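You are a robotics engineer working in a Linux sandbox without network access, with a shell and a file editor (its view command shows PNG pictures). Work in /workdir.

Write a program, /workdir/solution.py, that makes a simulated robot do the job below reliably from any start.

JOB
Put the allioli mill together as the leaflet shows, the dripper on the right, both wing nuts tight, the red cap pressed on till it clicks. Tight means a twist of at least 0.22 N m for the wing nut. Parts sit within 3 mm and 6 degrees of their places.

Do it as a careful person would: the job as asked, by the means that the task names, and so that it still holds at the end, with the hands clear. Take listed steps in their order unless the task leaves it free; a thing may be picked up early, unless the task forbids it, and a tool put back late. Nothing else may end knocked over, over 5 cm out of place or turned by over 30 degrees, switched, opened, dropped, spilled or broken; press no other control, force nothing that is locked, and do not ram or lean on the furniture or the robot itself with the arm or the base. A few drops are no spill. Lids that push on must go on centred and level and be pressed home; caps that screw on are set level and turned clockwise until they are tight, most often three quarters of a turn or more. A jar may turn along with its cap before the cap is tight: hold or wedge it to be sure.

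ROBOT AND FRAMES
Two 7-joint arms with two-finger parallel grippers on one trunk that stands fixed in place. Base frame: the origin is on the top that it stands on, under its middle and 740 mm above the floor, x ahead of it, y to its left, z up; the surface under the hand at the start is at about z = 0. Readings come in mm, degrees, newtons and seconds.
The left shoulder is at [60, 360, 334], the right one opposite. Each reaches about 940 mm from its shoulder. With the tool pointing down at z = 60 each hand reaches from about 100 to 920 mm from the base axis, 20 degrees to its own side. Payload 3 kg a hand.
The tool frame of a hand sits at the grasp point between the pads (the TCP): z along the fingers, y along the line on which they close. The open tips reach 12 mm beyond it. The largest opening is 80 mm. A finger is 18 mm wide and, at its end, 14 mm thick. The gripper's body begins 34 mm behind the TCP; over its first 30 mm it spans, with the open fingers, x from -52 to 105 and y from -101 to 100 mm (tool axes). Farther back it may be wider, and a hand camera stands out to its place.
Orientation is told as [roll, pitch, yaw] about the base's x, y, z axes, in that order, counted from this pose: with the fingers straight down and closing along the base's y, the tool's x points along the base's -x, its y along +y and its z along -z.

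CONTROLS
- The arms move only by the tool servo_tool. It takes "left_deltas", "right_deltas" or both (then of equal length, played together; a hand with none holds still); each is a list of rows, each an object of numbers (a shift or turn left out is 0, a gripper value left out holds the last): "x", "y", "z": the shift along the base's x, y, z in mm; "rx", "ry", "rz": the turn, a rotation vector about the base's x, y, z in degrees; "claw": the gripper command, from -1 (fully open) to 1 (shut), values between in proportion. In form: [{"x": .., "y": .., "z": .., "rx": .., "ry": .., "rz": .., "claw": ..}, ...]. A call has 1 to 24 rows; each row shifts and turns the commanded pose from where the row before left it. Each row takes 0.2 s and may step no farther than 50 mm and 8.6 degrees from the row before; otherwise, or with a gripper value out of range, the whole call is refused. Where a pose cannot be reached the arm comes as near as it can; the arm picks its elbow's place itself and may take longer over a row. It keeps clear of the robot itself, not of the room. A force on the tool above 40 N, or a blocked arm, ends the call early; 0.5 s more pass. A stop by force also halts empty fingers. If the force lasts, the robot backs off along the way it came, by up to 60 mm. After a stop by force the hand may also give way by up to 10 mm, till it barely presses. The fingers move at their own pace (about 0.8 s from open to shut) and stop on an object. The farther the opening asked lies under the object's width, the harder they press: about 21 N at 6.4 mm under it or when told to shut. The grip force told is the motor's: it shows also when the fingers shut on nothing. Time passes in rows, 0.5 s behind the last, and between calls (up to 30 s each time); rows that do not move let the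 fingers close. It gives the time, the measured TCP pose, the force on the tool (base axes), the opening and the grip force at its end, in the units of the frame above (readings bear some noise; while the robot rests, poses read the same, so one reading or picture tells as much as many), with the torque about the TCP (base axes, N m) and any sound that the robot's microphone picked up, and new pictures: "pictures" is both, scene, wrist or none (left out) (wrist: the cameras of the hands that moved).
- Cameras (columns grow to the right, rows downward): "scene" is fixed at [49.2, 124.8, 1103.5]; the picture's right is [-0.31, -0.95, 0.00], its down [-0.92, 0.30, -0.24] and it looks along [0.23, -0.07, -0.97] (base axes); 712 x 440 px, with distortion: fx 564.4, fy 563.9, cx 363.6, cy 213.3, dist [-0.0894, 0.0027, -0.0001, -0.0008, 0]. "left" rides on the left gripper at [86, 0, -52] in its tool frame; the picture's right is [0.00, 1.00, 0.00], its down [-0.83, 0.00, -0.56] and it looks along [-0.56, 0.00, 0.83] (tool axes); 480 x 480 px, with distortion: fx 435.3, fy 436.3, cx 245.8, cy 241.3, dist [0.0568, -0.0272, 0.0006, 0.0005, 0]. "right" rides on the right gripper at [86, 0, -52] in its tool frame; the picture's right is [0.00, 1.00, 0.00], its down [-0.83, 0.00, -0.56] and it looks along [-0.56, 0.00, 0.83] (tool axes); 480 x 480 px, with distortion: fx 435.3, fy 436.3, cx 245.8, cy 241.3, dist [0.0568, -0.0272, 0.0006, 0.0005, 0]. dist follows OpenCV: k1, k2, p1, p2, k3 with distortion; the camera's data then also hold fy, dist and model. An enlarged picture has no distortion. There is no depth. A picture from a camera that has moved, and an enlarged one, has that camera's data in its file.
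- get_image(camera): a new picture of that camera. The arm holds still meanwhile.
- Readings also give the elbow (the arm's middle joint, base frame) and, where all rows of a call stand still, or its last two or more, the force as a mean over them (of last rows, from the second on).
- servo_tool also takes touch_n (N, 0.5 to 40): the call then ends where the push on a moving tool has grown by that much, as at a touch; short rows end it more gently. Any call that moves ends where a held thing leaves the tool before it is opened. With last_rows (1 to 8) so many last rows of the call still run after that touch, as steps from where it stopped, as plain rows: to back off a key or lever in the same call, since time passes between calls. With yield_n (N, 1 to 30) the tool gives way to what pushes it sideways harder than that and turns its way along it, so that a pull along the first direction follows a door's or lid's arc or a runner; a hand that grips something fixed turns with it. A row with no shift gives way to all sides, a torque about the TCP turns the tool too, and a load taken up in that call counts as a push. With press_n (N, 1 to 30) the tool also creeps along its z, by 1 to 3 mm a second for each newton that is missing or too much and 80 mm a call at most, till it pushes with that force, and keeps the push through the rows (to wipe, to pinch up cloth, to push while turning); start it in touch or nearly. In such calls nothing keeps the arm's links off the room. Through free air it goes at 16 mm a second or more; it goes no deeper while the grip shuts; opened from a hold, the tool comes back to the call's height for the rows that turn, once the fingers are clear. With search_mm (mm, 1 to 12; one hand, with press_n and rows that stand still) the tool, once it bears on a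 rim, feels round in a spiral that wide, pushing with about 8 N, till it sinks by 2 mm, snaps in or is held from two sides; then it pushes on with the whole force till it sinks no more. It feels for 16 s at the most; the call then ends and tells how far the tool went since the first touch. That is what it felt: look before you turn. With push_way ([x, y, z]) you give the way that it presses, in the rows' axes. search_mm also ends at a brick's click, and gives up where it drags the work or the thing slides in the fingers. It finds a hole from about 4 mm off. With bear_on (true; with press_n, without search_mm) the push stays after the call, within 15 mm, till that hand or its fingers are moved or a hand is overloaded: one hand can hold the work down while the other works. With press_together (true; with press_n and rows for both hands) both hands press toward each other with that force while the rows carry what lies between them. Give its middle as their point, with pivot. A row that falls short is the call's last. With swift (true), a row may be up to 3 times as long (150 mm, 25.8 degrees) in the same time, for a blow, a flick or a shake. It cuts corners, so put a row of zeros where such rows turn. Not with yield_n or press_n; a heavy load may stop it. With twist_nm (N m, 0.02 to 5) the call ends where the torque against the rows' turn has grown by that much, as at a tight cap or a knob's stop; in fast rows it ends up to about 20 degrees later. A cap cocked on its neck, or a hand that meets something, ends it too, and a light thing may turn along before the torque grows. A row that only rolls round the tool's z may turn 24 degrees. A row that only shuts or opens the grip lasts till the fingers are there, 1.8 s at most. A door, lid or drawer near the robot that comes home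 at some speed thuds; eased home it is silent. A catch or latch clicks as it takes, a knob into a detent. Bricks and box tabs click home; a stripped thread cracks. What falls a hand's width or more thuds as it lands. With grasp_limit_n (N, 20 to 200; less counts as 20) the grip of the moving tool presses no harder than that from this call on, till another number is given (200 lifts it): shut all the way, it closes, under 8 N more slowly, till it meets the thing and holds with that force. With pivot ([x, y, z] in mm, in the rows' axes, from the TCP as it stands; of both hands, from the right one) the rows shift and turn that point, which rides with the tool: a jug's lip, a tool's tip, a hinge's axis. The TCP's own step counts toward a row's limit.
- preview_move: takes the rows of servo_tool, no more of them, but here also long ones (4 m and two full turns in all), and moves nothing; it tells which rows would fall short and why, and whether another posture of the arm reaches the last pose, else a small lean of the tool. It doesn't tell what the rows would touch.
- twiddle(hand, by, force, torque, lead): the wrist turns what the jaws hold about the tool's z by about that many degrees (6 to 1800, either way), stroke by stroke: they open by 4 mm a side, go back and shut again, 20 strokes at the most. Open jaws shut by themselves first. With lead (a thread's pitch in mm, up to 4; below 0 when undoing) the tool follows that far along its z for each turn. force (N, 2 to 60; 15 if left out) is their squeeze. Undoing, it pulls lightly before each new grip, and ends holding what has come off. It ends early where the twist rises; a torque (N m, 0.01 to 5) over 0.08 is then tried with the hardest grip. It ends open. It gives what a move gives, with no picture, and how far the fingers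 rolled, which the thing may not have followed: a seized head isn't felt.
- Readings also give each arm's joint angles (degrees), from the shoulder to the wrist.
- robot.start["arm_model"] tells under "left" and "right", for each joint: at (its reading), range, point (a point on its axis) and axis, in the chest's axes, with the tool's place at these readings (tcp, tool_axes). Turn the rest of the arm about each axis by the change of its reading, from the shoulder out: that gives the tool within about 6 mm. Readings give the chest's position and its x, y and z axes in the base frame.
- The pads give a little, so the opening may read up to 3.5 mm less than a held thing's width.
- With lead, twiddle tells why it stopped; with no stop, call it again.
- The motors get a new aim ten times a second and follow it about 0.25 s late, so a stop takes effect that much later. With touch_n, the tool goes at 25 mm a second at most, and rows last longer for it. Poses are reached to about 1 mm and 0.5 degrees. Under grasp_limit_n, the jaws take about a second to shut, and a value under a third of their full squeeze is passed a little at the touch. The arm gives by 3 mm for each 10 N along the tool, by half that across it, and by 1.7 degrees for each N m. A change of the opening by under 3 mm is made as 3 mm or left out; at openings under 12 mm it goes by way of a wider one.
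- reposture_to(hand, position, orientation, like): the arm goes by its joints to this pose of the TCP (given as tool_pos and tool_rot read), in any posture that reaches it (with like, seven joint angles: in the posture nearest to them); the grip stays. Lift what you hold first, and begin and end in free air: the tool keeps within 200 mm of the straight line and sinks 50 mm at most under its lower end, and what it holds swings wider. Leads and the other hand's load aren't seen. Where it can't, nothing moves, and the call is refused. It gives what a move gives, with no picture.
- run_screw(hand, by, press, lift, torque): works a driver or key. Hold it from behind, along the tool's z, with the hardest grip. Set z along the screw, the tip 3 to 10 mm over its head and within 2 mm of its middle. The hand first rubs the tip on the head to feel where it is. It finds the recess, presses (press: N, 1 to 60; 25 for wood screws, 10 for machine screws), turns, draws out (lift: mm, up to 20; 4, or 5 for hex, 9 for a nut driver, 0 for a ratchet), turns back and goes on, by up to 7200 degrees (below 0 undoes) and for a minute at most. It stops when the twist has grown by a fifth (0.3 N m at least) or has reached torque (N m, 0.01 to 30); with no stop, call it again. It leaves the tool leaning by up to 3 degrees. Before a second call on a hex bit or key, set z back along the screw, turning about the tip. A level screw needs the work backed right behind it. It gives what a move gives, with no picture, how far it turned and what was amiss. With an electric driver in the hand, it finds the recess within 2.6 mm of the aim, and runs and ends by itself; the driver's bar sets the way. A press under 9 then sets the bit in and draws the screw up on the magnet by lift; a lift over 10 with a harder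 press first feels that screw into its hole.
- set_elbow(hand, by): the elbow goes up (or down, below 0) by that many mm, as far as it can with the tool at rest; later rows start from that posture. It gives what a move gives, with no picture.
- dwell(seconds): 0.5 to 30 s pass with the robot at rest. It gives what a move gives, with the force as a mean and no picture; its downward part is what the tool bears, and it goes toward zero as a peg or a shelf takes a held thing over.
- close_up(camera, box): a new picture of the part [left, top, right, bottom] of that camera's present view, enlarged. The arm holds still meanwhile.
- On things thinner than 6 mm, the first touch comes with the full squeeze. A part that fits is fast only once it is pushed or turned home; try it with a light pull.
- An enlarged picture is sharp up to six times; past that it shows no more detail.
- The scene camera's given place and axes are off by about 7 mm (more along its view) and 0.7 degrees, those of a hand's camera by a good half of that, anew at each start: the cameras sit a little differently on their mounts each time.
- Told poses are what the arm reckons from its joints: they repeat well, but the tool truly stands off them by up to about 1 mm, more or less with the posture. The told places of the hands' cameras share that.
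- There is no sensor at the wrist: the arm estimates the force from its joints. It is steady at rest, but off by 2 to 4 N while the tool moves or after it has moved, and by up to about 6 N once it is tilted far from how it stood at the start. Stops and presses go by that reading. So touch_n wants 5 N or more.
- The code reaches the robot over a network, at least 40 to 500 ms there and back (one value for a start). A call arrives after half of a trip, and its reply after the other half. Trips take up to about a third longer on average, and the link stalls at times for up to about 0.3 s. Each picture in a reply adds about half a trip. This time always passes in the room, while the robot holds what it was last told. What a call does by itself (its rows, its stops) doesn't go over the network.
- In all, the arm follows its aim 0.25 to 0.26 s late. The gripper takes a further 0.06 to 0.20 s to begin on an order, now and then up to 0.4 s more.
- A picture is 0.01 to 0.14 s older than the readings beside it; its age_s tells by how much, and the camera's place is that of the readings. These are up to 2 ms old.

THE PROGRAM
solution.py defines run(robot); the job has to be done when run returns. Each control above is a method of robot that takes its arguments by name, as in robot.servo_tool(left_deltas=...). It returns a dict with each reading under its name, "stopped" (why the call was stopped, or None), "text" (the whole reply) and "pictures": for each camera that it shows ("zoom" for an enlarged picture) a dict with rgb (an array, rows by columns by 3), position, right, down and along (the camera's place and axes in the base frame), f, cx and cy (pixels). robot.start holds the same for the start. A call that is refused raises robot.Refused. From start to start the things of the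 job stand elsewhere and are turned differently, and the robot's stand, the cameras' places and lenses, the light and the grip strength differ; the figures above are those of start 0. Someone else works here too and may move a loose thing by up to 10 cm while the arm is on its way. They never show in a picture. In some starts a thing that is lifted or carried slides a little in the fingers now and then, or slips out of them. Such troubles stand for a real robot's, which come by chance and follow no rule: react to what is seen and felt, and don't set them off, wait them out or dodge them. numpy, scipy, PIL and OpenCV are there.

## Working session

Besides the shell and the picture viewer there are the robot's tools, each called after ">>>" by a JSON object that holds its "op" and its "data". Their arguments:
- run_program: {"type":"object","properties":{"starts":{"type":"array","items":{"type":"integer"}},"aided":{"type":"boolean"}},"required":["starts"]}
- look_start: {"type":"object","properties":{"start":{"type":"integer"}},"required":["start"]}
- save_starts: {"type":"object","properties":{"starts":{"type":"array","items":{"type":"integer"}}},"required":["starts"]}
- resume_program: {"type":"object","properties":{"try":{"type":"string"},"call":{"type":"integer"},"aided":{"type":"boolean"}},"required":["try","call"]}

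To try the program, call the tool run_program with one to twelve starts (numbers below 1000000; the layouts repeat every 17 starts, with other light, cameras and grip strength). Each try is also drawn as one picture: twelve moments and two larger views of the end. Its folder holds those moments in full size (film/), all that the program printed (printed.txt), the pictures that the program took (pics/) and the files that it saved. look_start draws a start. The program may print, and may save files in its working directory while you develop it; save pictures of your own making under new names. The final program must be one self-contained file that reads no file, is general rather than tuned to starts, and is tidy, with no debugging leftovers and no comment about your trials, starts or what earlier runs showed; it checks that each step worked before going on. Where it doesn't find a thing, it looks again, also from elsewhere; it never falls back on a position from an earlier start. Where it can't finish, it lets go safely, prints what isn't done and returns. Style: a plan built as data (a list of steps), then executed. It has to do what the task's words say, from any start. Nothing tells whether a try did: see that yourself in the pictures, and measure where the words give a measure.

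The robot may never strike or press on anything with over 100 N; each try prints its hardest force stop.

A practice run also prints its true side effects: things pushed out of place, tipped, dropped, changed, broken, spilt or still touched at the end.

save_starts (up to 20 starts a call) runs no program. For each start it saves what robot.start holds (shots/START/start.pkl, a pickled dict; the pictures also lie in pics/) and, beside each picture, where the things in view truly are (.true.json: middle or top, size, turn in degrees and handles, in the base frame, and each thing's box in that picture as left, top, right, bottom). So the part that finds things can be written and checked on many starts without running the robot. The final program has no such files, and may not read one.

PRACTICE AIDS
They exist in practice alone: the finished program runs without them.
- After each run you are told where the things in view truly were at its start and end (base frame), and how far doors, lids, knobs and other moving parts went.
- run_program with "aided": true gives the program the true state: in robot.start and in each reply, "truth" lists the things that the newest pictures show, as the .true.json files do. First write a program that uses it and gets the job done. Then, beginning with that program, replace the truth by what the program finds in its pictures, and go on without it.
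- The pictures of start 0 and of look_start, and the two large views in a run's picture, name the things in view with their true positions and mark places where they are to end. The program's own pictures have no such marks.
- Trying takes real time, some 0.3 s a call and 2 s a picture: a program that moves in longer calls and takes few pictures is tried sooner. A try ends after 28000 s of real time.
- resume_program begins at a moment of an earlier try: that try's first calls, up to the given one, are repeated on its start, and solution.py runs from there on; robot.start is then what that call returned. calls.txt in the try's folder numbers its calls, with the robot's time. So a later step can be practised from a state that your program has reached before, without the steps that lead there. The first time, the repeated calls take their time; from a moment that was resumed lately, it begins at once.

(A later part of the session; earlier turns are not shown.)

```bash
cd /workdir; cat src/10_geometry.py src/20_solids.py src/30_parts.py
```

```text
"""Puts the allioli mill together in the leaflet's order.

Each part is described by its shape and colours. The hand cameras, calibrated on the mill's base, find the parts by
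colour and then lay these shapes on the pictures' edges. A part is measured again in the fingers above its seat,
lowered by touch and checked in place. One that has moved or slipped out is searched for, stood up and fetched anew.
The steps are listed in PLAN at the end. Lengths are in mm, angles in degrees, forces in newtons.
"""
import heapq
import re
from collections import namedtuple
from itertools import chain, islice, product

import cv2
import numpy as np
from scipy.spatial.transform import Rotation

UP = np.array([0.0, 0.0, 1.0])
TOOL_DOWN = np.diag([-1.0, 1.0, -1.0])


# ---------------------------------------------------------------- geometry

def turn(vector_deg):
    """Rotation matrix of a rotation vector in degrees."""
    return cv2.Rodrigues(np.radians(np.asarray(vector_deg, float)))[0]


def turn_vector(matrix):
    return Rotation.from_matrix(matrix).as_rotvec(degrees=True)


def wrap(angle, period=360.0):
    return (angle + period / 2) % period - period / 2


def unit(vectors):
    return vectors / np.maximum(np.linalg.norm(vectors, axis=-1, keepdims=True), 1e-9)


def heading(vector):
    return float(np.degrees(np.arctan2(vector[1], vector[0])))


def direction(angle):
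    return np.array([np.cos(np.radians(angle)), np.sin(np.radians(angle)), 0.0])


def tool_axes(yaw, lean=0.0):
    """Tool pointing down, turned by yaw, its body leant ahead about the closing line."""
    return turn([0, 0, yaw]) @ turn([0, lean, 0]) @ TOOL_DOWN


class Pose:
    """A rigid place: a point p and axes R."""

    def __init__(self, p=(0, 0, 0), R=None):
        self.p = np.array(p, float)
        self.R = np.eye(3) if R is None else np.array(R, float)

    @staticmethod
    def upright(x, y, z, yaw=0.0):
        return Pose([x, y, z], turn([0, 0, yaw]))

    def __matmul__(self, other):
        return Pose(self.p + self.R @ other.p, self.R @ other.R)

    def __call__(self, points):
        return np.asarray(points, float) @ self.R.T + self.p

    def local(self, points):
        return (np.asarray(points, float) - self.p) @ self.R

    def inverse(self):
        return Pose(-self.R.T @ self.p, self.R.T)

    def shifted(self, shift):
        return Pose(self.p + shift, self.R)

    def raised(self, height):
        return self.shifted(height * UP)

    def nudged(self, change):
        """Shifted and turned in its own axes by (x, y, z, rx, ry, rz)."""
        return self @ Pose(change[:3], turn(change[3:]))

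    def spun(self, angle):
        """Turned about its own z."""
        return self.nudged([0, 0, 0, 0, 0, angle])

    def towards(self, other, share):
        swing = turn(share * turn_vector(other.R @ self.R.T))
        return Pose(self.p + share * (other.p - self.p), swing @ self.R)

    def gap(self, other):
        """Distance in mm and angle in degrees to another pose."""
        return np.linalg.norm(other.p - self.p), np.linalg.norm(turn_vector(other.R @ self.R.T))

    @property
    def yaw(self):
        return heading(self.R[:, 0])

    @property
    def tilt(self):
        return float(np.degrees(np.arccos(np.clip(self.R[2, 2], -1, 1))))


# ------------------------------------------------------------------ solids

SKIN = 0.25


class Outline:
    """A flat polygon, drawn finely, that tells which points lie well inside it."""
    SCALE = 10

    def __init__(self, corners):
        corners = np.asarray(corners, float)
        self.origin = corners.min(0) - 1
        size = ((corners.max(0) + 1 - self.origin) * self.SCALE).astype(int)
        mask = np.zeros((size[1] + 1, size[0] + 1), np.uint8)
        cv2.fillPoly(mask, [np.round((corners - self.origin) * self.SCALE).astype(np.int32)], 1)
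        self.mask = cv2.erode(mask, np.ones((7, 7), np.uint8)).astype(bool)

    def holds(self, u, v):
        col = np.clip((u - self.origin[0]) * self.SCALE, 0, self.mask.shape[1] - 1).astype(int)
        row = np.clip((v - self.origin[1]) * self.SCALE, 0, self.mask.shape[0] - 1).astype(int)
        return self.mask[row, col]


def along_line(start, end, count):
    share = (np.arange(count)[:, None] + 0.5) / count
    return start + share * (end - start), np.tile(unit(end - start), (count, 1))


def along_circle(centre, radius, count):
    angle = np.arange(count) * 2 * np.pi / count
    out = np.stack([np.cos(angle), np.sin(angle), 0 * angle], 1)
    return centre + radius * out, np.cross(UP, out)


class Lathe:
    """A solid turned about an upright axis. Its profile lists (radius, height, marks):
    'c' marks a circle that shows as an edge, 'o' one that shows only where it is the outline,
    and 's' a side, up to the next point, whose outline shows."""

    def __init__(self, profile, at=(0, 0), pitch=2.0):
        self.profile = np.array([point[:2] for point in profile], float)
        self.marks = [point[2] for point in profile]
        self.centre = np.array([at[0], at[1], 0.0])
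        self.pitch = pitch
        self.outline = Outline([(r if r > 0 else -1, z) for r, z in self.profile])

    def holds(self, points):
        radius = np.hypot(points[..., 0] - self.centre[0], points[..., 1] - self.centre[1])
        return self.outline.holds(radius, points[..., 2])

    def edges(self, eye):
        eye = eye - self.centre
        sides = np.roll(self.profile, -1, 0) - self.profile
        for index, ((r, z), (dr, dz), marks) in enumerate(zip(self.profile, sides, self.marks)):
            if 'c' in marks or 'o' in marks:
                points, tangents = along_circle(z * UP, r, 4 * max(5, round(1.5 * r / self.pitch)))
                outward = points[:, :2] @ eye[:2] / r - r
                facing = [outward * side[1] > (eye[2] - z) * side[0] for side in (sides[index - 1], sides[index])]
                shown = (facing[0] != facing[1]) | ('c' in marks)
                yield self.centre + points[shown], tangents[shown]
            if 's' in marks:
                cosine = (r + (eye[2] - z) * dr / dz) / max(np.hypot(*eye[:2]), 1e-6)
                for side in (-1, 1) if abs(cosine) < 0.98 else ():
                    out = direction(heading(eye) + side * np.degrees(np.arccos(cosine)))
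                    start = self.centre + r * out + z * UP
                    yield along_line(start, start + dr * out + dz * UP, max(2, round(abs(dz) / self.pitch)))


class Slab:
    """A polygon in two axes, drawn out from low to high along the third, with round holes (u, v, radius)."""

    def __init__(self, corners, low, high, axes=(0, 1, 2), holes=(), pitch=2.0):
        self.corners, self.low, self.high = np.array(corners, float), low, high
        self.axes, self.holes, self.pitch = axes, holes, pitch
        self.outline = Outline(corners)

    def holds(self, points):
        u, v, w = (points[..., axis] for axis in self.axes)
        inside = self.outline.holds(u, v) & (w > self.low + SKIN) & (w < self.high - SKIN)
        for hole_u, hole_v, radius in self.holes:
            inside &= np.hypot(u - hole_u, v - hole_v) > radius + SKIN
        return inside

    def point(self, corner, w):
        point = np.zeros(3)
        point[list(self.axes)] = corner[0], corner[1], w
        return point

    def edges(self, eye):
        for first, second in zip(self.corners, np.roll(self.corners, -1, 0)):
            for ends in (((first, self.low), (second, self.low)), ((first, self.high), (second, self.high)),
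                         ((first, self.low), (first, self.high))):
                start, end = self.point(*ends[0]), self.point(*ends[1])
                yield along_line(start, end, max(2, round(np.linalg.norm(end - start) / self.pitch)))
        for u, v, radius in self.holes:
            yield along_circle(self.point((u, v), self.high), radius, 4 * max(6, round(radius)))


def block(xs, ys, zs, **options):
    return Slab([(xs[0], ys[0]), (xs[1], ys[0]), (xs[1], ys[1]), (xs[0], ys[1])], *zs, **options)


class Tipped:
    """A shape at another pose."""

    def __init__(self, shape, pose):
        self.shape, self.pose = shape, pose

    def holds(self, points):
        return self.shape.holds(self.pose.local(points))

    def edges(self, eye):
        points, tangents = self.shape.edges(self.pose.local(eye))
        yield self.pose(points), tangents @ self.pose.R.T


class Shape:
    """Solids fixed together, with their foot at z = 0."""

    def __init__(self, *solids):
        self.solids = solids
        self.points = self.edges(np.array([0.0, 1e4, 0.0]))[0]
        self.low, self.high = self.points.min(0) - 1, self.points.max(0) + 1

    def edges(self, eye):
        pieces = [piece for solid in self.solids for piece in solid.edges(eye)]
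        return np.vstack([piece[0] for piece in pieces]), np.vstack([piece[1] for piece in pieces])

    def holds(self, points):
        return np.any([solid.holds(points) for solid in self.solids], axis=0)

    def hides(self, points, eye):
        """Which of the points this shape hides from the eye (all in its own axes)."""
        rays = unit(eye - points)
        rays = np.where(np.abs(rays) < 1e-6, 1e-6, rays)
        walls = np.stack([(self.low - points) / rays, (self.high - points) / rays])
        enter = np.maximum(walls.min(0).max(1), 0.0)
        leave = np.minimum(walls.max(0).min(1), np.linalg.norm(eye - points, axis=1))
        crossing = np.flatnonzero(leave > enter)
        hidden = np.zeros(len(points), bool)
        if len(crossing):
            count = int(np.clip((leave - enter)[crossing].max() / 0.8, 8, 120))
            steps = enter[crossing, None] + (leave - enter)[crossing, None] * np.linspace(0, 1, count) ** 1.5
            hidden[crossing] = self.holds(points[crossing, None] + steps[..., None] * rays[crossing, None]).any(1)
        return hidden


# ------------------------------------------------------- the mill's parts

def dots(xs, ys, z):
    return np.array([(x, y, z) for x in xs for y in ys], float)


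def hoop(radii, z, at=(0, 0)):
    return np.vstack([along_circle(np.array([at[0], at[1], z]), r, max(6, round(r)))[0] for r in radii])


def border(half_x, half_y, z):
    xs, ys = np.linspace(-half_x, half_x, 15), np.linspace(-half_y, half_y, 7)
    return np.vstack([dots(xs, (-half_y, half_y), z), dots((-half_x, half_x), ys, z)])


LEANS = (0, -35, -20, -10, 15, 30, 42, 55)
LOW_LEANS = (-20, 42)  # as far as a hand can lean either way with its fingers on the table

Drum = namedtuple('Drum', 'x y radius bottom top')
Crate = namedtuple('Crate', 'middle half slope', defaults=(0.0,))
Pinch = namedtuple('Pinch', 'height floor width margin yaws at rim slant rake leans give',
                   defaults=(None, (0, 0), 0.0, 0.0, 0.0, (0,), 4.5))
Pinch.__doc__ = """A way to hold a thing. height: of the grasp point; floor: the lowest that a fingertip may come;
margin: room for each open finger; yaws: of the hand against the thing (None: any); at: where on the thing;
rim, slant: the radius and the outward slope of a wall that is pinched;
rake: how far a finger may shove it to the hand's middle;
leans: of the hand, at which the thing can be fitted or turned up (at others it can only be moved);
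give: how much less than the width the opening may read."""
Falls = namedtuple('Falls', 'waist width attitudes')
Falls.__doc__ = """Where and how wide a fallen part is pinched, and each (tilt, spin) in which it may lie."""
Lying = namedtuple('Lying', 'part pose tilt spin')
Kind = namedtuple('Kind', 'name shape tints bulk period pinches rest sunk guesses count falls lying mark',
                  defaults=((), 0.0, -1.0, (0,), 1, None, None, None))
Kind.__doc__ = """What a sort of thing looks like and how it is held.
tints: (colour, points, weight) seen from above, its main colour first; a weight below zero means 'not this colour'.
bulk: rough solids to keep clear of.  period: the turn after which it looks the same (0: round).
pinches: the ways to hold it, the best first.
rest: the height of its foot before use.  sunk: hidden up to there.  guesses: turns that are easily mistaken.
mark: the detail that tells its ends apart."""

BASE_TOP, POST_TOP, BRIDGE_TOP, STUD_TOP = 16.0, 106.0, 120.0, 132.0
POST_X, DRIPPER_X = 85.0, 36.0

BASE = Kind(
    'base',
    Shape(block((-110, 110), (-65, 65), (0, 16), pitch=6),
          Lathe([(37.5, 16, ''), (42, 16, ''), (42, 25, 'c'), (37.5, 25, 'c')], pitch=3),
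          *[Lathe([(0, 16, ''), (12.5, 16, ''), (8, 22, 's'), (8, POST_TOP, 'c'), (3, POST_TOP, 's'),
                   (3, STUD_TOP - 2, ''), (2, STUD_TOP, 'c'), (0, STUD_TOP, '')], at=(x, 0), pitch=2.5)
            for x in (-POST_X, POST_X)],
          *[Lathe([(0, 16, ''), (4.2, 16, ''), (4.2, 19.3, 'c'), (0, 19.3, '')], at=(x, y))
            for x in (-97, 97) for y in (-52, 52)]),
    [('brown', dots(np.linspace(-104, 104, 17), (-59, -46, 46, 59), 16), 1), ('yellow', hoop([39], 25), 1),
     ('brown', border(118, 73, 16), -0.7)],
    [Crate((0, 0, 8), (110, 65, 8)), Drum(0, 0, 42, 0, 25)]
    + [Drum(x, 0, r, 0, top) for x in (-POST_X, POST_X) for r, top in ((8.5, POST_TOP), (3, STUD_TOP))],
    180, sunk=1)

LEAFLET = Kind(
    'leaflet',
    Shape(Slab([(-96.4, 5.4), (55.4, 264), (56.4, 264), (-95.4, 5.4)], -210, 210, axes=(1, 2, 0), pitch=8)),
    [('pale', dots(np.linspace(-203, 203, 30), [-92], 13), 1),
     ('pale', dots(np.linspace(-203, 203, 30), [-76], 40), 0.4),
     ('blue', dots(np.linspace(-203, 203, 30), [-108], 5), 1),
     ('blue', dots((-222, 222), (-92, -80, -68), 13), 0.5)],
    [Crate((0, -14, 131), (212, 153, 9), 60.0), Crate((0, 60, 110), (212, 38, 110))],
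    360)

BEATER_SOCKET, DRIPPER_SOCKET = 40.0, -45.0
HOLDER = Kind(
    'holder',
    Shape(block((-75, 75), (-35, 35), (0, 11.5), pitch=4),
          Lathe([(18, 11, ''), (25, 11, 's'), (25, 98, 'c'), (18, 98, '')], at=(BEATER_SOCKET, 0)),
          Lathe([(7, 11, ''), (14, 11, 's'), (14, 38, ''), (7, 38, '')], at=(DRIPPER_SOCKET, 0))),
    [],
    [Crate((0, 0, 6), (75, 35, 6)), Drum(BEATER_SOCKET, 0, 25, 0, 98), Drum(DRIPPER_SOCKET, 0, 14, 0, 38)],
    360)

MORTAR = Kind(
    'mortar',
    Shape(Lathe([(0, 0, ''), (35.4, 0, 'cs'), (35.4, 8.5, 's'), (46, 30, 'os'), (51, 49, 'os'), (51.7, 57, 'os'),
                 (51.1, 62, 'c'), (45.9, 62, 'c'), (44, 48, ''), (38, 30, ''), (26, 13.8, 'c'), (0, 13.8, '')])),
    [('yellow', hoop([40, 48], 62), 1), ('yellow', hoop([58], 62), -0.7)],
    [Drum(0, 0, 36, 0, 12), Drum(0, 0, 46, 12, 30), Drum(0, 0, 52, 30, 62)],
    0, [Pinch(height=53, floor=38, width=6.5, margin=10, rim=47.5, slant=9, leans=LEANS)])

RING = Kind(
    'splash ring',
    Shape(Lathe([(40.4, 0, 'c'), (44, 0, ''), (44.5, 7, ''), (51.1, 7, 'os'), (51.1, 9.7, 'c'), (45.6, 9.7, 's'),
                 (45.6, 26, 'c'), (41.5, 26, 'c')])),
    [('pale', hoop([43.6], 26), 1), ('blue', hoop([8, 18], 0), 0.7), ('pale', hoop([59], 10), -0.5)],
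    [Drum(0, 0, 51, 0, 10), Drum(0, 0, 46, 0, 26)],
    0, [Pinch(height=19, floor=11.5, width=4.2, margin=10, rim=43.6, leans=LEANS)])

BRIDGE = Kind(
    'bridge',
    Shape(block((-100, 100), (-26, 26), (0, 14), pitch=3,
                holes=[(0, 0, 17.9), (DRIPPER_X, 0, 7.3), (-POST_X, 0, 3.8), (POST_X, 0, 3.8)])),
    [('wood', np.vstack([dots(np.linspace(-95, 95, 20), (-22, 22), 14), dots((-70, -36, 60), [0], 14)]), 1),
     ('wood', hoop([6], 14), -0.4), ('wood', border(106, 32, 14), -0.7)],
    [Crate((0, 0, 7), (100, 26, 7))],
    360, [Pinch(height=7, floor=3, width=52, margin=9, yaws=(0,), at=(x, 0), leans=(0, -20, 15))
          for x in (-12, -28, 20, -44, 44, -60, -76, 76)],
    rest=14, guesses=(0, 180), mark=Shape(Lathe([(0, 13, ''), (7.3, 14, 'c'), (0, 14, '')], (DRIPPER_X, 0), 1)))

WING = [(7.3, 2.6), (18.7, 11.3), (18.7, 21.8), (12, 21.8), (7.3, 12.1)]
NUT = Kind(
    'wing nut',
    Shape(Lathe([(3.25, 0, ''), (8.5, 0, 'cs'), (8.5, 12, 'c'), (3.25, 12, 'c')], pitch=1),
          *[Slab([(side * x, z) for x, z in WING], -1.6, 1.6, axes=(0, 2, 1), pitch=1.5) for side in (-1, 1)]),
    [('yellow', hoop([6], 12), 1), ('blue', dots((-15, -12, 12, 15), [0], 17), -0.6),
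     ('blue', np.vstack([hoop([27], 8), dots((-10, 0, 10), (-16, 16), 8)]), 1)],
    [Drum(0, 0, 8.5, 0, 12), Crate((0, 0, 13), (19, 2, 9))],
    180, [Pinch(height=7, floor=2, width=17, margin=7, yaws=(0, -15, 15, 180, 165, 195), rake=24),
          Pinch(height=7, floor=2, width=17, margin=8, yaws=(-30, 30, 150, 210), rake=23),
          Pinch(height=14, floor=2, width=37.4, margin=7, yaws=(90, -90)),
          Pinch(height=10, floor=2, width=37.4, margin=5, rake=15, leans=(), give=30)],
    guesses=(0, 60, -60), count=2,
    falls=Falls((0, 0, 14), 37.4, [(90, 72), (90, 90), (90, 108), (125, 90), (180, 90)]))

BEATER = Kind(
    'beater',
    Shape(Lathe([(0, 0, ''), (4, 0, ''), (4, 71, ''), (17.5, 71, ''), (17.5, 83, ''), (21.5, 83, 'cs'), (21.5, 88, 'c'),
                 (8.95, 88, 'cs'), (8.95, 143, 'c'), (2.8, 143, ''), (2.8, 153, 's'), (2.8, 162, ''), (2, 164, 'c'),
                 (0, 164, '')], pitch=1.5),
          block((-4, 4), (-4, 4), (143, 152), pitch=1)),
    [('wood', dots((-4, 4), (-4, 4), 115), 0.6), ('pale', hoop([14, 19], 88), 1), ('pale', hoop([26], 84), -0.7)],
    [Drum(0, 0, 15.5, 0, 71), Drum(0, 0, 21.5, 71, 88), Drum(0, 0, 9, 88, 143), Drum(0, 0, 5.7, 143, 152),
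     Drum(0, 0, 3, 152, 164)],
    180, [Pinch(height=138, floor=120, width=18, margin=10, leans=LEANS)], rest=15, sunk=82, guesses=(0, 30, -30),
    falls=Falls((0, 0, 125), 18, [(80, 90), (103, 90)]))

DRIPPER = Kind(
    'dripper',
    Shape(Lathe([(0, 0, ''), (1.9, 0, 'cs'), (6.7, 11, 's'), (6.7, 22, ''), (10.4, 22, 'cs'), (10.4, 25, 's'),
                 (20, 40, 's'), (20, 62, 'c'), (16.9, 62, 'c'), (16.9, 41, ''), (5, 28, ''), (0, 28, '')],
                pitch=1.5)),
    [('yellow', hoop([13, 18.5], 62), 1), ('yellow', hoop([26], 62), -0.8)],
    [Drum(0, 0, 7, 0, 22), Drum(0, 0, 20, 22, 62)],
    0, [Pinch(height=57, floor=43, width=40, margin=8, leans=LEANS)], rest=16, sunk=24,
    falls=Falls((0, 0, 51), 40, [(66, 0), (90, 0), (180, 0)]))

LID = Kind(
    'dripper lid',
    Shape(Lathe([(0, 0, ''), (14.9, 0, 'cs'), (16.3, 2, 's'), (16.3, 7, ''), (20, 7, 'cs'), (20, 10, 'c'),
                 (6.5, 10, 'cs'), (6.5, 21.5, 'c'), (5, 23, 'c'), (0, 23, '')], pitch=1.2)),
    [('green', hoop([9, 16], 10), 1), ('green', hoop([26], 10), -0.7)],
    [Drum(0, 0, 20, 0, 10), Drum(0, 0, 6.5, 0, 23)],
    0, [Pinch(height=17, floor=11.5, width=13, margin=8, rake=24)],
    falls=Falls((0, 0, 8.5), 40, [(140, 0), (180, 0)]))

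KNOB_X = -49.0
CRANK = Kind(
    'crank',
    Shape(block((-10.9, 10.9), (-10.9, 10.9), (0, 10.2), pitch=1.5),
          block((-4.4, 4.4), (-4.4, 4.4), (10.1, 10.2), pitch=0.7),
          block((-57, -11), (-7, 7), (0, 5), pitch=2),
          Lathe([(0, 5, ''), (6, 5, 's'), (9.5, 12, 's'), (9.5, 36.5, 'c'), (7, 40, 'c'), (0, 40, '')],
                at=(KNOB_X, 0), pitch=1.5)),
    [('green', np.vstack([dots((-8, 8), (-8, 0, 8), 8), dots((-30, -22, -15), (-3, 3), 8)]), 1),
     ('wood', hoop([5], 37, (KNOB_X, 0)), 0.8), ('green', dots((-25, -5, 17), (-17, 17), 8), -0.5)],
    [Crate((0, 0, 5), (11, 11, 5)), Crate((-30, 0, 3), (27, 7, 3)), Drum(KNOB_X, 0, 9.5, 0, 40)],
    360, [Pinch(height=6, floor=2, width=22, margin=8, yaws=(180,)),
          Pinch(height=28, floor=14, width=19, margin=8, at=(KNOB_X, 0), leans=())],
    falls=Falls((KNOB_X, 0, 28), 19, [(90, 90), (90, -90), (153, 0)]))

CAP = Kind(
    'red cap',
    Shape(Lathe([(3.5, 0, 'c'), (9, 0, 'cs'), (9, 14, 'cs'), (6, 17, 'c'), (0, 17, ''), (0, 10, ''), (3.5, 10, '')],
                pitch=1)),
    [('red', hoop([2, 6], 15), 1), ('red', hoop([18], 10), -0.4), ('blue', hoop([20], 8), 0.4)],
    [Drum(0, 0, 9, 0, 17)],
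    0, [Pinch(height=9, floor=2, width=18, margin=7, rake=24)],
    falls=Falls((0, 0, 10), 18, [(90, 0), (180, 0)]))

STOCK = (LEAFLET, MORTAR, RING, BRIDGE, DRIPPER, BEATER, LID, CRANK, NUT, CAP)
BRIDGE_REST = Kind('bridge rest', None, [],
                   [Crate((x, 0, 7), (6, 30, 7)) for x in (-60, 60)] + [Crate((0, 0, 4), (54, 8, 4))], 180)
MAST = Kind('camera mast', None, [], [Drum(25, 0, 65, 0, 80), Drum(0, 0, 35, 0, 1000)], 0)
ARM_FOOT = Kind('arm foot', None, [], [Drum(-30, 0, 112, 0, 60), Drum(0, 0, 85, 0, 400)], 0)

# One finger, in the tool's axes, with its pad at y = 0; a little oversize, to mask it in pictures.
FINGER = Shape(Slab([(-1.2, 12.8), (15, 12.8), (15, -9), (28, -27), (28, -40), (9, -40), (9, -14), (-1.2, -11.5)],
                    -11, 11, axes=(1, 2, 0)))


def filling(solid):
    """Points that fill a drum or a crate."""
    if isinstance(solid, Drum):
        heights = np.linspace(solid.bottom, solid.top, int(solid.top - solid.bottom) // 3 + 2)
        return np.vstack([hoop(solid.radius * np.array([0.5, 1]), z, solid[:2]) for z in heights])
    return np.array(list(product(*(np.linspace(-half, half, int(half) + 1) for half in solid.half)))) + solid.middle


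def crate_round(points):
    low, high = points.min(0), points.max(0)
    return Crate((low + high) / 2, (high - low) / 2)


def clutches(clouds):
    """Yields pinches from all sides on each of a thing's solids, by which it can at least be moved."""
    for cloud, yaw in product(clouds, range(0, 180, 30)):
        frame = Pose.upright(*cloud.mean(0), yaw)
        x, y, z = frame.local(np.vstack(clouds)).T
        rise = max(0.0, z[abs(x) < 26].max() - 30)
        between = y[(abs(x) < 11) & (z > rise - 11)]
        if rise < 8 and np.ptp(between) < 68:
            middle, width = frame([0, (between.min() + between.max()) / 2, rise]), np.ptp(between)
            yield Pinch(height=middle[2], floor=1.5, width=width, margin=5, yaws=(yaw, yaw + 180), at=middle[:2],
                        rake=min(20.0, 35 - width / 2), leans=(), give=width)


def lying(part, tilt, spin):
    """The kind of thing that a part is while it lies tipped over. It then leans towards x, its waist above the
    origin, and the hand turns it up by leaning from one side to the other."""
    pose = Pose(R=turn([0, tilt, 0]) @ turn([0, 0, spin]))
    pose.p = -pose(part.falls.waist) * (1, 1, 0) - Shape(Tipped(part.shape, pose)).points[:, 2].min() * UP
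    shape, waist = Shape(Tipped(part.shape, pose)), pose(part.falls.waist)[2]
    xs, ys, zs = (np.arange(low - 9, high + 9, 1.5) for low, high in zip(shape.low, shape.high))
    grid = np.stack(np.meshgrid(xs, ys, zs, indexing='ij'), -1)
    beside = 1.5 * cv2.distanceTransform((~shape.holds(grid).any(2)).astype(np.uint8), cv2.DIST_L2, 3)
    inner, outer = (grid[band, 0] * (1, 1, 0) + waist * UP for band in (beside == 0, (beside > 4) & (beside < 7)))
    inner, outer = (points[::len(points) // 60 + 1] for points in (inner, outer))
    colour, clouds = part.tints[0][0], [pose(filling(solid)) for solid in part.bulk]
    period, yaws = (0, range(0, 360, 30)) if tilt == 180 and not part.period else (360, [0])
    pinch = Pinch(height=waist, floor=1.5, width=part.falls.width, margin=8, give=20)
    pinches = [pinch._replace(yaws=[yaw + 180 for yaw in yaws], leans=(-20, -35)),
               pinch._replace(yaws=yaws, leans=(42, 55)),
               *sorted(clutches(clouds), key=lambda clutch: clutch.width + np.hypot(*clutch.at))]
    return Kind(part.name, shape, [(colour, inner, 0.5), ('blue', inner, -1), (colour, outer, -0.7)],
                [crate_round(cloud) for cloud in clouds], period, pinches if tilt > 60 else part.pinches,
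                guesses=range(-135, 181, 45) if period else (0,), lying=Lying(part, pose, tilt, spin))


def propped(part, pose):
    """The kind of thing that a large part is while it leans on something at that pose. It can then only be moved."""
    roll = np.clip(np.degrees(np.arcsin(pose.R[2, 1])), -18, 18)
    pinches = [pinch._replace(floor=pinch.floor + 3) if pinch.rim else pinch._replace(floor=-np.inf, slant=-roll)
               for pinch in part.pinches]
    pinches = [pinch._replace(width=pinch.width + 4, margin=pinch.margin - 2, leans=(), give=40) for pinch in pinches]
    return part._replace(pinches=pinches, lying=Lying(part, Pose(), 0, 0))


def off_the_table(kind):
    """How a thing looks where the table's blue is not behind it."""
    own = kind.tints[0][0]
    return kind._replace(tints=[(own, points, -weight) if colour == 'blue' and weight > 0 else (colour, points, weight)
                                for colour, points, weight in kind.tints])


def part_of(kind):
    return kind.lying.part if kind.lying else kind
```

```bash
cd /workdir; cat src/40_vision.py src/50_arm.py
```

```text
# ------------------------------------------------------------------ vision

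TABLE_TINT = np.array([0.80, 1.0, 1.19], np.float32)
# colour: (hue from, hue to, least saturation, most saturation, least brightness, most brightness)
COLOURS = {
    'blue': (185, 235, 0.17, 1.0, 0.3, 3.0),
    'pale': (-60, 300, 0.0, 0.16, 0.8, 4.0),
    'yellow': (36, 75, 0.2, 1.0, 0.15, 4.0),
    'wood': (20, 42, 0.2, 0.62, 0.85, 4.0),
    'brown': (0, 38, 0.15, 0.75, 0.1, 0.95),
    'green': (90, 172, 0.18, 1.0, 0.1, 3.0),
    'red': (-25, 13, 0.2, 1.0, 0.3, 4.0),
}
FOUND, SURE = 0.55, 0.67  # shares of a shape's edges that have to show

Match = namedtuple('Match', 'pose support')


def blueness(colours):
    return np.log((colours[..., 2] + 20) / (colours[..., 0] + 20))


def table_colour(rgb, last=None):
    """The table serves as the grey card. It is the bluest thing in a camera's first overview, and keeps that hue."""
    colours = cv2.GaussianBlur(np.asarray(rgb, np.float32), (0, 0), 0.8)[::3, ::3].reshape(-1, 3)
    bluest = np.percentile(blueness(colours), 90) if last is None else blueness(last)
    table = colours[blueness(colours) > bluest - 0.1]
    return np.median(table, 0) if len(table) > 500 else last


class View:
    """One picture, with the table's colour in it, the place of its camera and the fingers that stand in its way."""

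    def __init__(self, picture, mount, fingers, table):
        axes = np.array([picture['right'], picture['down'], picture['along']], float).T
        self.told = Pose(picture['position'], Rotation.from_matrix(axes).as_matrix())
        self.camera = self.told.nudged(mount)
        self.fingers = list(fingers)
        self.focal = np.array([picture['f'], picture.get('fy', picture['f'])], float)
        self.centre = np.array([picture['cx'], picture['cy']], float)
        self.distortion = np.array(picture.get('dist', np.zeros(5)), float)
        self.rgb = np.asarray(picture['rgb'], np.float32)
        self.size = np.array(self.rgb.shape[1::-1])
        smooth = cv2.GaussianBlur(np.sqrt(self.rgb * 255), (0, 0), 0.8)
        self.image = 1.5 * smooth - 0.5 * smooth.mean(2, keepdims=True)  # colour counts for more than shade
        dx, dy = (cv2.Sobel(self.image, cv2.CV_32F, *order, scale=1 / 8) for order in ((1, 0), (0, 1)))
        energy = (dx * dx + dy * dy).sum(2)
        self.grain = max(2.5, 2.5 * float(np.sqrt(np.median(energy))))
        lines = np.dstack([(dx * dx - dy * dy).sum(2), 2 * (dx * dy).sum(2)])
        self.lines = lines / (energy + (2 * self.grain) ** 2)[..., None]
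        self.table, self.masks = table, {}

    def pixels(self, seen):
        """Pixels of points given in the camera's axes."""
        flat = np.clip(seen[..., :2] / np.maximum(seen[..., 2:], 1.0), -1.2, 1.2)
        x, y = flat[..., 0], flat[..., 1]
        square = x * x + y * y
        k1, k2, p1, p2, k3 = self.distortion
        gain = 1 + square * (k1 + square * (k2 + square * k3))
        bent = np.stack([x * gain + 2 * p1 * x * y + p2 * (square + 2 * x * x),
                         y * gain + p1 * (square + 2 * y * y) + 2 * p2 * x * y], -1)
        return bent * self.focal + self.centre

    def project(self, points):
        return self.pixels(self.camera.local(points))

    def field(self, height):
        """Where the picture's corners lie on a level plane."""
        corners = (np.array(list(product(*zip((0, 0), self.size)))) - self.centre) / self.focal
        rays = np.column_stack([corners, np.ones(4)]) @ self.camera.R.T
        return (self.camera.p + rays * (height - self.camera.p[2]) / np.minimum(rays[:, 2:], -0.5))[:, :2]

    def inside(self, pixels, margin=3):
        return ((pixels > margin) & (pixels < self.size - 1 - margin)).all(-1)

    def covered(self, points, blockers=()):
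        """Which of the points are out of the picture or behind a finger or a blocker."""
        covered = ~self.inside(self.project(points)) | (self.camera.local(points)[:, 2] < 15)
        for shape, pose in self.fingers + list(blockers):
            rest = np.flatnonzero(~covered)
            covered[rest] = shape.hides(pose.local(points[rest]), pose.local(self.camera.p))
        return covered

    def mask(self, colour):
        """Where the picture has that colour; 'clear': where it is free of fingers."""
        if not self.masks:
            balanced = cv2.GaussianBlur(self.rgb, (0, 0), 0.8) * (TABLE_TINT / self.table)
            hue, saturation, value = cv2.split(cv2.cvtColor(balanced, cv2.COLOR_RGB2HSV))
            hue = np.where(hue > 300, hue - 360, hue)
            for name, (h0, h1, s0, s1, v0, v1) in COLOURS.items():
                self.masks[name] = ((hue >= h0) & (hue <= h1) & (saturation >= s0) & (saturation <= s1)
                                    & (value >= v0) & (value <= v1)).astype(np.float32)
            self.masks['clear'] = np.ones(hue.shape, np.float32)
            for shape, pose in self.fingers:
                corners = self.project(pose(shape.points))
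                cv2.fillConvexPoly(self.masks['clear'], cv2.convexHull(corners.astype(np.int32)), 0)
        return self.masks[colour]

    def edge_offsets(self, pixels, normals, reach):
        """For each pixel, the distance along its normal to the likeliest edge, and that edge's weight."""
        steps = np.arange(-reach - 1, reach + 1.01, 0.5)
        sideways = normals[:, ::-1] * (-1, 1)
        spots = pixels[:, None] + steps[:, None] * normals[:, None]
        profile = sum(sample(self.image, spots + side * sideways[:, None]) for side in (-1, 0, 1)) / 3
        slope = np.linalg.norm(profile[:, 2:] - profile[:, :-2], axis=2)
        steps = steps[2:-2]
        before, here, after = slope[:, :-2], slope[:, 1:-1], slope[:, 2:]
        merit = ((here >= before) & (here > after)) * np.sqrt(here) * np.exp(-1.2 * (steps / reach) ** 2)
        best = np.arange(len(pixels)), merit.argmax(1)
        bend = np.minimum(before[best] - 2 * here[best] + after[best], -1e-6)
        weight = np.clip((here[best] - 0.6 * self.grain) / (3 * self.grain), 0, 1) * (merit[best] > 0)
        return steps[best[1]] + np.clip(0.25 * (before[best] - after[best]) / bend, -0.5, 0.5), weight

    def line_agreement(self, pixels, normals, blur):
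        """For each column of pixels: how well its points lie on edges that run their way."""
        doubled = np.stack([normals[:, 0] ** 2 - normals[:, 1] ** 2, 2 * normals.prod(1)], 1).astype(np.float32)
        lines = sample(cv2.GaussianBlur(self.lines, (0, 0), blur), pixels, 0)
        return (1 + blur) * np.einsum('ptk,pk->t', lines, doubled) / len(pixels)


def sample(image, pixels, outside=None):
    """The image's values at a table of pixels."""
    mode = dict(borderMode=cv2.BORDER_REPLICATE) if outside is None else dict(borderValue=outside)
    return cv2.remap(image, pixels.astype(np.float32), None, cv2.INTER_LINEAR, **mode)


class Sight:
    """A shape in a view; placing gives its pose in the camera's axes for a change of the unknowns."""

    def __init__(self, view, shape, placing, blockers=(), sunk=-1.0):
        self.view, self.shape, self.placing, self.blockers, self.sunk = view, shape, placing, blockers, sunk

    def trace(self, change):
        """The edge points that show, their pixels and their normals in the picture."""
        pose = self.placing(change)
        eye = pose.inverse().p
        points, tangents = self.shape.edges(eye)
        shown = points[:, 2] > self.sunk
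        shown[shown] = ~self.view.covered((self.view.camera @ pose)(points[shown]), self.blockers)
        shown[shown] = ~self.shape.hides(points[shown], eye)
        points, tangents = points[shown], tangents[shown]
        pixels = self.view.pixels(pose(points))
        along = unit(self.view.pixels(pose(points + 0.1 * tangents)) - pixels)
        return points, pixels, along[:, ::-1] * (1, -1)

    def motion(self, change, spread, points, pixels):
        """How far each point moves in the picture when an unknown changes by its spread."""
        return np.stack([(self.view.pixels(self.placing(change + 0.01 * step)(points)) - pixels) / 0.01
                         for step in np.diag(spread)[spread > 0]], 2)

    def support(self, change):
        """The share of its edge points that lie on an edge of the picture, and their number."""
        _, pixels, normals = self.trace(change)
        if len(pixels) < 8:
            return 0.0, len(pixels)
        offsets, weights = self.view.edge_offsets(pixels, normals, 3)
        return float(np.mean((np.abs(offsets) < 1.3) * np.minimum(1, 3 * weights))), len(pixels)


def rough_change(sights, spread):
    """The change that lays the most points on edges of their direction, found by ever finer random tries."""
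    traces, none = [], np.zeros(len(spread))
    for sight in sights:
        points, pixels, normals = (part[::len(part) // 160 + 1] for part in sight.trace(none))
        if len(points) >= 8:
            traces.append((sight.view, pixels, normals, sight.motion(none, spread, points, pixels)))
    chance = np.random.default_rng(0)
    best = np.zeros((1, np.count_nonzero(spread)))
    for width in (1.0, 0.5, 0.25, 0.12, 0.06):
        count = 300 * best.shape[1]
        tries = np.vstack([best, chance.choice(best, count) + width * chance.normal(size=(count, best.shape[1]))])
        merit = np.zeros(len(tries))
        for view, pixels, normals, motion in traces:
            travel = np.linalg.norm(np.einsum('pku,pk->pu', motion, normals), axis=1).mean()
            moved = pixels[:, None] + (motion @ tries.T).transpose(0, 2, 1)
            merit += view.line_agreement(moved, normals, max(0.8, 0.18 * width * travel)) * min(1, len(pixels) / 60)
        best = tries[np.argsort(-merit / (1 + 0.02 * (tries ** 2).sum(1)))[:30]]
    none[spread > 0] = best[0] * spread[spread > 0]
    return none


def align(sights, spread):
    """The change of the unknowns that lays the shapes on the pictures' edges.
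    spread: how far each unknown is expected to be off."""
    spread = np.array(spread, float)
    free = spread > 0
    change = rough_change(sights, spread)
    for reach in (6, 4, 3, 2.5, 2.5):
        slopes, offsets, weights = [], [], []
        for sight in sights:
            points, pixels, normals = sight.trace(change)
            if len(points) >= 8:
                found = sight.view.edge_offsets(pixels, normals, reach)
                slopes.append(np.einsum('pku,pk->pu', sight.motion(change, spread, points, pixels), normals))
                offsets.append(found[0])
                weights.append(found[1] * min(1.0, 60 / len(points)))
        if not slopes:
            break
        slopes, offsets, weights = np.vstack(slopes), np.concatenate(offsets), np.concatenate(weights)
        noise, step = max(0.6, reach / 4), np.zeros(free.sum())
        for _ in range(6):
            trust = weights / noise ** 2 / (1 + ((offsets - slopes @ step) / (1.3 * noise)) ** 2) ** 2
            step = np.linalg.solve(slopes.T @ (slopes * trust[:, None]) + np.eye(len(step)),
                                   slopes.T @ (trust * offsets) - change[free] / spread[free])
        change[free] += step * spread[free]
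    return change


def fit(views, shape, pose, spread, blockers=(), sunk=-1.0, about=None):
    """The pose near the given one at which the shape matches the views; spread is in the axes of about."""
    about, within = (about, about.inverse() @ pose) if about else (pose, Pose())
    sights = [Sight(view, shape, lambda change, back=view.camera.inverse(): back @ about.nudged(change) @ within,
                    blockers, sunk) for view in views]
    change = align(sights, spread)
    supports, counts = np.array([sight.support(change) for sight in sights]).T
    support = float(supports @ counts / max(counts.sum(), 40))
    return Match(about.nudged(change) @ within, support)


def tint_share(views, colour, weight, points, pool=lambda table: table):
    """For a table of points: how far the views agree that they have (or, by the weight's sign, lack) the colour."""
    agreed, seen = 0.03, 0.05
    for view in views:
        pixels = view.project(points)
        clear, shown = sample(view.mask('clear'), pixels, 0), sample(view.mask(colour), pixels, 0)
        agreed, seen = agreed + pool(clear * (shown if weight > 0 else 1 - shown)), seen + pool(clear)
    return agreed / seen


def blend(shares, kind):
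    """From 0 to 1: how well all of a kind's colours are met."""
    weights = [abs(tint[2]) for tint in kind.tints]
    return np.exp(sum(weight * np.log(share + 0.01) for weight, share in zip(weights, shares)) / sum(weights))


def likely_places(views, kind, height):
    """Yields upright poses at that height at which the colours suit that kind of thing, the best first."""
    extent = max(np.abs(points[:, :2]).max() for _, points, _ in kind.tints) * 1.42
    cell = 2.0 if extent < 100 else 3.0 if extent < 200 else 5.0
    half = int(extent / cell) + 2
    field = np.vstack([view.field(height) for view in views])
    margin = half * cell + np.linalg.norm(kind.tints[0][1].mean(0)[:2])
    axes = (np.arange(low - margin, high + margin, cell) for low, high in zip(field.min(0), field.max(0)))
    grid = np.stack(np.meshgrid(*axes, indexing='ij'), -1)
    layers = [tint_share(views, colour, weight, np.dstack([grid, np.full(grid.shape[:2], points[0, 2] + height)]))
              for colour, points, weight in kind.tints]
    yaws = np.arange(0, kind.period, min(20.0, 200 * cell / extent)) if kind.period else [0.0]
    rows, columns = np.array(grid.shape[:2]) - 2 * half
    best, best_yaw = np.zeros((2, rows, columns), np.float32)
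    for yaw in yaws:
        shares = []
        for layer, (_, points, _) in zip(layers, kind.tints):
            cells = np.round(points @ turn([0, 0, yaw]).T / cell).astype(int)[:, :2] + half
            shares.append(sum(layer[i:i + rows, j:j + columns] for i, j in cells) / len(cells))
        merit = blend(shares, kind)
        best_yaw[merit > best] = yaw
        best = np.maximum(best, merit)
    while best.max() > 0.63:
        i, j = np.unravel_index(best.argmax(), best.shape)
        yield Pose.upright(*grid[i + half, j + half], height, best_yaw[i, j])
        cv2.circle(best, (int(j), int(i)), int(max(24, extent / 3) / cell), 0, -1)


def fit_turned(views, kind, pose, spread, *others, **options):
    """Fits from the given turn and from those that may be mistaken for it."""
    match = fit(views, kind.shape, pose, spread, *others, **options)
    for angle in (angle for angle in kind.guesses if 0 < abs(angle) < 90):
        turned = fit(views, kind.shape, pose.spun(angle), (*spread[:5], abs(angle) / 4), *others, **options)
        match = turned if turned.support > match.support + 0.03 else match
    if kind.mark and fit(views, kind.mark, match.pose.spun(180), (0.5, 0.5, 0, 0, 0, 0), *others).support > FOUND:
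        return fit(views, kind.shape, match.pose.spun(180), spread, *others, **options)
    return match


def resting_spread(kind, pose, spread):
    """How far a resting thing may be off, give or take that many mm. Only one that stands level has a known height."""
    swing = min(15.0, 60 * spread / np.abs(kind.shape.points[:, :2]).max()) if kind.period else 0
    return (spread, spread, 1, 5, 3, swing) if kind.lying or pose.tilt > 0.01 else (spread, spread, 0, 0, 0, swing)


def with_colours(match, views, kind):
    """The match, its support lowered where the colours don't suit."""
    shares = [tint_share(views, colour, weight, match.pose(points)[None], np.mean)
              for colour, points, weight in kind.tints]
    return match._replace(support=match.support * np.clip((blend(shares, kind) - 0.45) / 0.3, 0, 1))


def best_of(matches):
    return max(matches, key=lambda match: match.support)


def seek(views, kind, height=0.0, count=1, is_free=lambda pose: True):
    """The best matches of that kind of thing, resting at that height."""
    matches = []
    for pose in islice(filter(is_free, likely_places(views, kind, height)), count + 3):
        fits = (fit(views, kind.shape, pose.spun(angle), resting_spread(kind, pose, 4), sunk=kind.sunk)
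                for angle in kind.guesses)
        match = best_of(with_colours(match, views, kind) for match in fits)
        apart = all(match.pose.gap(other.pose)[0] > 15 for other in matches)
        if match.support > FOUND and apart and is_free(Pose.upright(*match.pose.p[:2], height, match.pose.yaw)):
            matches.append(match)
    return sorted(matches, key=lambda match: -match.support)[:count]


def seek_propped(view, kind, height, is_free=lambda pose: True):
    """Yields matches of a thing that may lean on something, at about that height.
    With so much left open a match comes easily, so it counts for a little less."""
    leans = [(0, 0)] if kind.lying else [(0, 0), (25, 0), (-25, 0), (0, 20), (0, -20)]
    for pose, lean in product(islice(filter(is_free, likely_places([view], kind, height)), 3), leans):
        pose = pose.nudged([0, 0, 0, *lean, 0])
        for size in (1.0, 1.0, 0.6, 0.3):
            match = fit_turned([view], kind, pose, size * np.array([5, 5, 8, 12, 8, 4 if kind.period else 0]))
            pose = match.pose
        match = with_colours(match, [view], kind if kind.lying else kind._replace(tints=kind.tints[:1]))
        yield match._replace(support=0.9 * match.support)


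def finger_places(tool, opening):
    return [(FINGER, tool @ Pose([0, side * opening / 2, 0], turn([0, 0, 90 - 90 * side]))) for side in (-1, 1)]


# -------------------------------------------------------------------- arms

class Trouble(Exception):
    """Something did not come off as it should."""


def rows_through(poses):
    """The servo rows that lead from the first pose through the others."""
    return [dict(zip(('x', 'y', 'z', 'rx', 'ry', 'rz'), map(float, (*(b.p - a.p), *turn_vector(b.R @ a.R.T)))))
            for a, b in zip(poses, poses[1:])]


def claw_row(width):
    return {'claw': float(np.clip(1 - width / 40, -1, 1))}


def hand_yaw(tool):
    return heading(tool.R[:, 1]) - 90


class Hand:
    """One arm with its gripper and its camera."""
    ROWS = 24
    EASY_POSTURE = [0, -20, 0, 125, 0, 105, 0]

    def __init__(self, robot, name):
        self.robot, self.name = robot, name
        self.side = 1 if name == 'left' else -1
        chest = Pose(robot.start['chest position'], np.transpose(robot.start['chest axes']))
        self.shoulder = chest(robot.start['arm_model'][name]['point'][0])
        self.mount = np.zeros(6)
        self.home = self.berth = self.mill = self.table = self.load = self.grasp = self.grip = None
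        self.clicked = False
        self.note(robot.start)
        self.aim = self.pose

    def note(self, reply):
        axes = Rotation.from_euler('xyz', reply[self.name + '_tool_rot'], degrees=True).as_matrix()
        self.pose = Pose(reply[self.name + '_tool_pos'], axes @ TOOL_DOWN)
        self.opening = reply[self.name + '_opening']
        self.elbow = np.array(reply[self.name + '_elbow'])
        self.clicked |= bool(re.search('heard:.*(snap|click)', reply['text']))
        self.reply = reply

    def has_grip(self):
        """Whether the opening fits the thing that the fingers are meant to hold."""
        pinch = self.grasp.pinch
        return max(2.0, pinch.width - pinch.give) < self.opening < pinch.width + 4

    def wrist_turn(self, tool):
        """The hand's yaw against the arm's plane, counted from the middle of the wrist's range."""
        return wrap(hand_yaw(tool) - heading(tool.p - self.shoulder) + 45 * self.side)

    def glide(self, start, goal, step, swing):
        """Poses on the way to the goal, turning the way round that the wrist allows."""
        spin = (self.wrist_turn(goal) - self.wrist_turn(start)
                + wrap(heading(goal.p - self.shoulder) - heading(start.p - self.shoulder)))
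        if start.gap(goal)[1] < 20:
            spin = wrap(spin)
        rest = turn_vector((turn(spin * UP) @ start.R).T @ goal.R)
        count = int(max(start.gap(goal)[0] / step, np.linalg.norm([spin, *rest]) / swing)) + 1
        return [Pose(start.p + share * (goal.p - start.p), turn(share * spin * UP) @ start.R @ turn(share * rest))
                for share in np.arange(1, count + 1) / count]

    def way(self, goals, step, swing):
        poses = [self.aim]
        for goal in goals:
            poses += self.glide(poses[-1], goal, step, swing)
        return poses

    def can_reach(self, *goals):
        rows = rows_through(self.way(goals, 300, 60))
        return 'fall short' not in self.robot.preview_move(**{self.name + '_deltas': rows})['text']

    def play(self, rows, goal, **options):
        """Plays rows that end at the goal; tells why they were stopped, if they were.
        The aim is where the motors are reckoned to be sent: the hand stands a little off it, by chance."""
        for first in range(0, len(rows), self.ROWS):
            self.note(self.robot.servo_tool(**{self.name + '_deltas': rows[first:first + self.ROWS]}, **options))
            if self.reply['stopped']:
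                break
        miss, angle = self.pose.gap(goal)
        self.aim = goal.towards(self.pose, 1.0 if self.reply['stopped'] or miss > 2 or angle > 2 else 0.3)
        return self.reply['stopped']

    def move(self, *goals, step=45.0):
        """Goes through the goals in free air."""
        stopped = self.play(rows_through(self.way(goals, step, 8.0)), goals[-1])
        if stopped:
            raise Trouble('the %s hand was stopped: %s' % (self.name, stopped))
        if self.pose.gap(goals[-1])[0] > 12:
            raise Trouble('the %s hand did not get there' % self.name)

    def feel(self, goal, step, force=8.0):
        """Goes slowly to the goal; tells whether it touched something first."""
        return bool(self.play(rows_through(self.way([goal], step, 3.0)), goal, touch_n=force))

    def settle(self, goal):
        """Works off what is left of the way to a near goal."""
        for _ in range(3):
            miss, angle = self.pose.gap(goal)
            if miss < 0.6 and angle < 0.5:
                break
            self.move(goal, step=10.0)

    def press(self, force, seconds, **options):
        """Pushes straight down with that force."""
        return self.play([{'z': 0.0}] * round(seconds / 0.2), self.aim, press_n=force, push_way=[0, 0, -1], **options)

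    def open_to(self, width):
        self.play([claw_row(width)], self.aim)

    def roll(self, width, goal, step, **options):
        """Sets the opening, then turns to the goal; tells why it was stopped, if it was."""
        return self.play([claw_row(width)] + rows_through(self.way([goal], 5.0, step)), goal, **options)

    def twist(self):
        """The torque that works against a clockwise turn."""
        return self.reply[self.name + '_moment'][2]

    def view(self, picture):
        return View(picture, self.mount, finger_places(self.pose, self.opening), self.table)

    def look(self):
        picture = self.robot.get_image(camera=self.name)['pictures'][self.name]
        self.table = table_colour(picture['rgb'], self.table)
        return self.view(picture)

    def look_closely(self, view, points):
        """An enlarged picture of the part of the view in which the points lie."""
        pixels = np.clip(view.project(points), 0, view.size - 1)
        half = np.clip(np.ptp(pixels, axis=0).max() / 2 + 14, 60, view.size.min() / 2 - 1)
        middle = np.clip((pixels.min(0) + pixels.max(0)) / 2, half, view.size - half)
        box = [int(edge) for edge in (*(middle - half), *(middle + half))]
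        return self.view(self.robot.close_up(camera=self.name, box=box)['pictures']['zoom'])

    def elbow_swing(self):
        """How far the elbow stands beside the plane through shoulder and hand."""
        return abs(np.cross(unit((self.pose.p - self.shoulder) * (1, 1, 0)), self.elbow - self.shoulder)[2])

    def raise_elbow(self):
        self.note(self.robot.set_elbow(hand=self.name, by=400))

    def straighten(self):
        """High in free air: undoes the twist that the upper arm has gathered."""
        if abs(self.reply[self.name + '_joint angles'][2]) > 35:
            self.note(self.robot.reposture_to(hand=self.name, position=self.reply[self.name + '_tool_pos'],
                                              orientation=self.reply[self.name + '_tool_rot'], like=self.EASY_POSTURE))
            self.aim = self.pose
```

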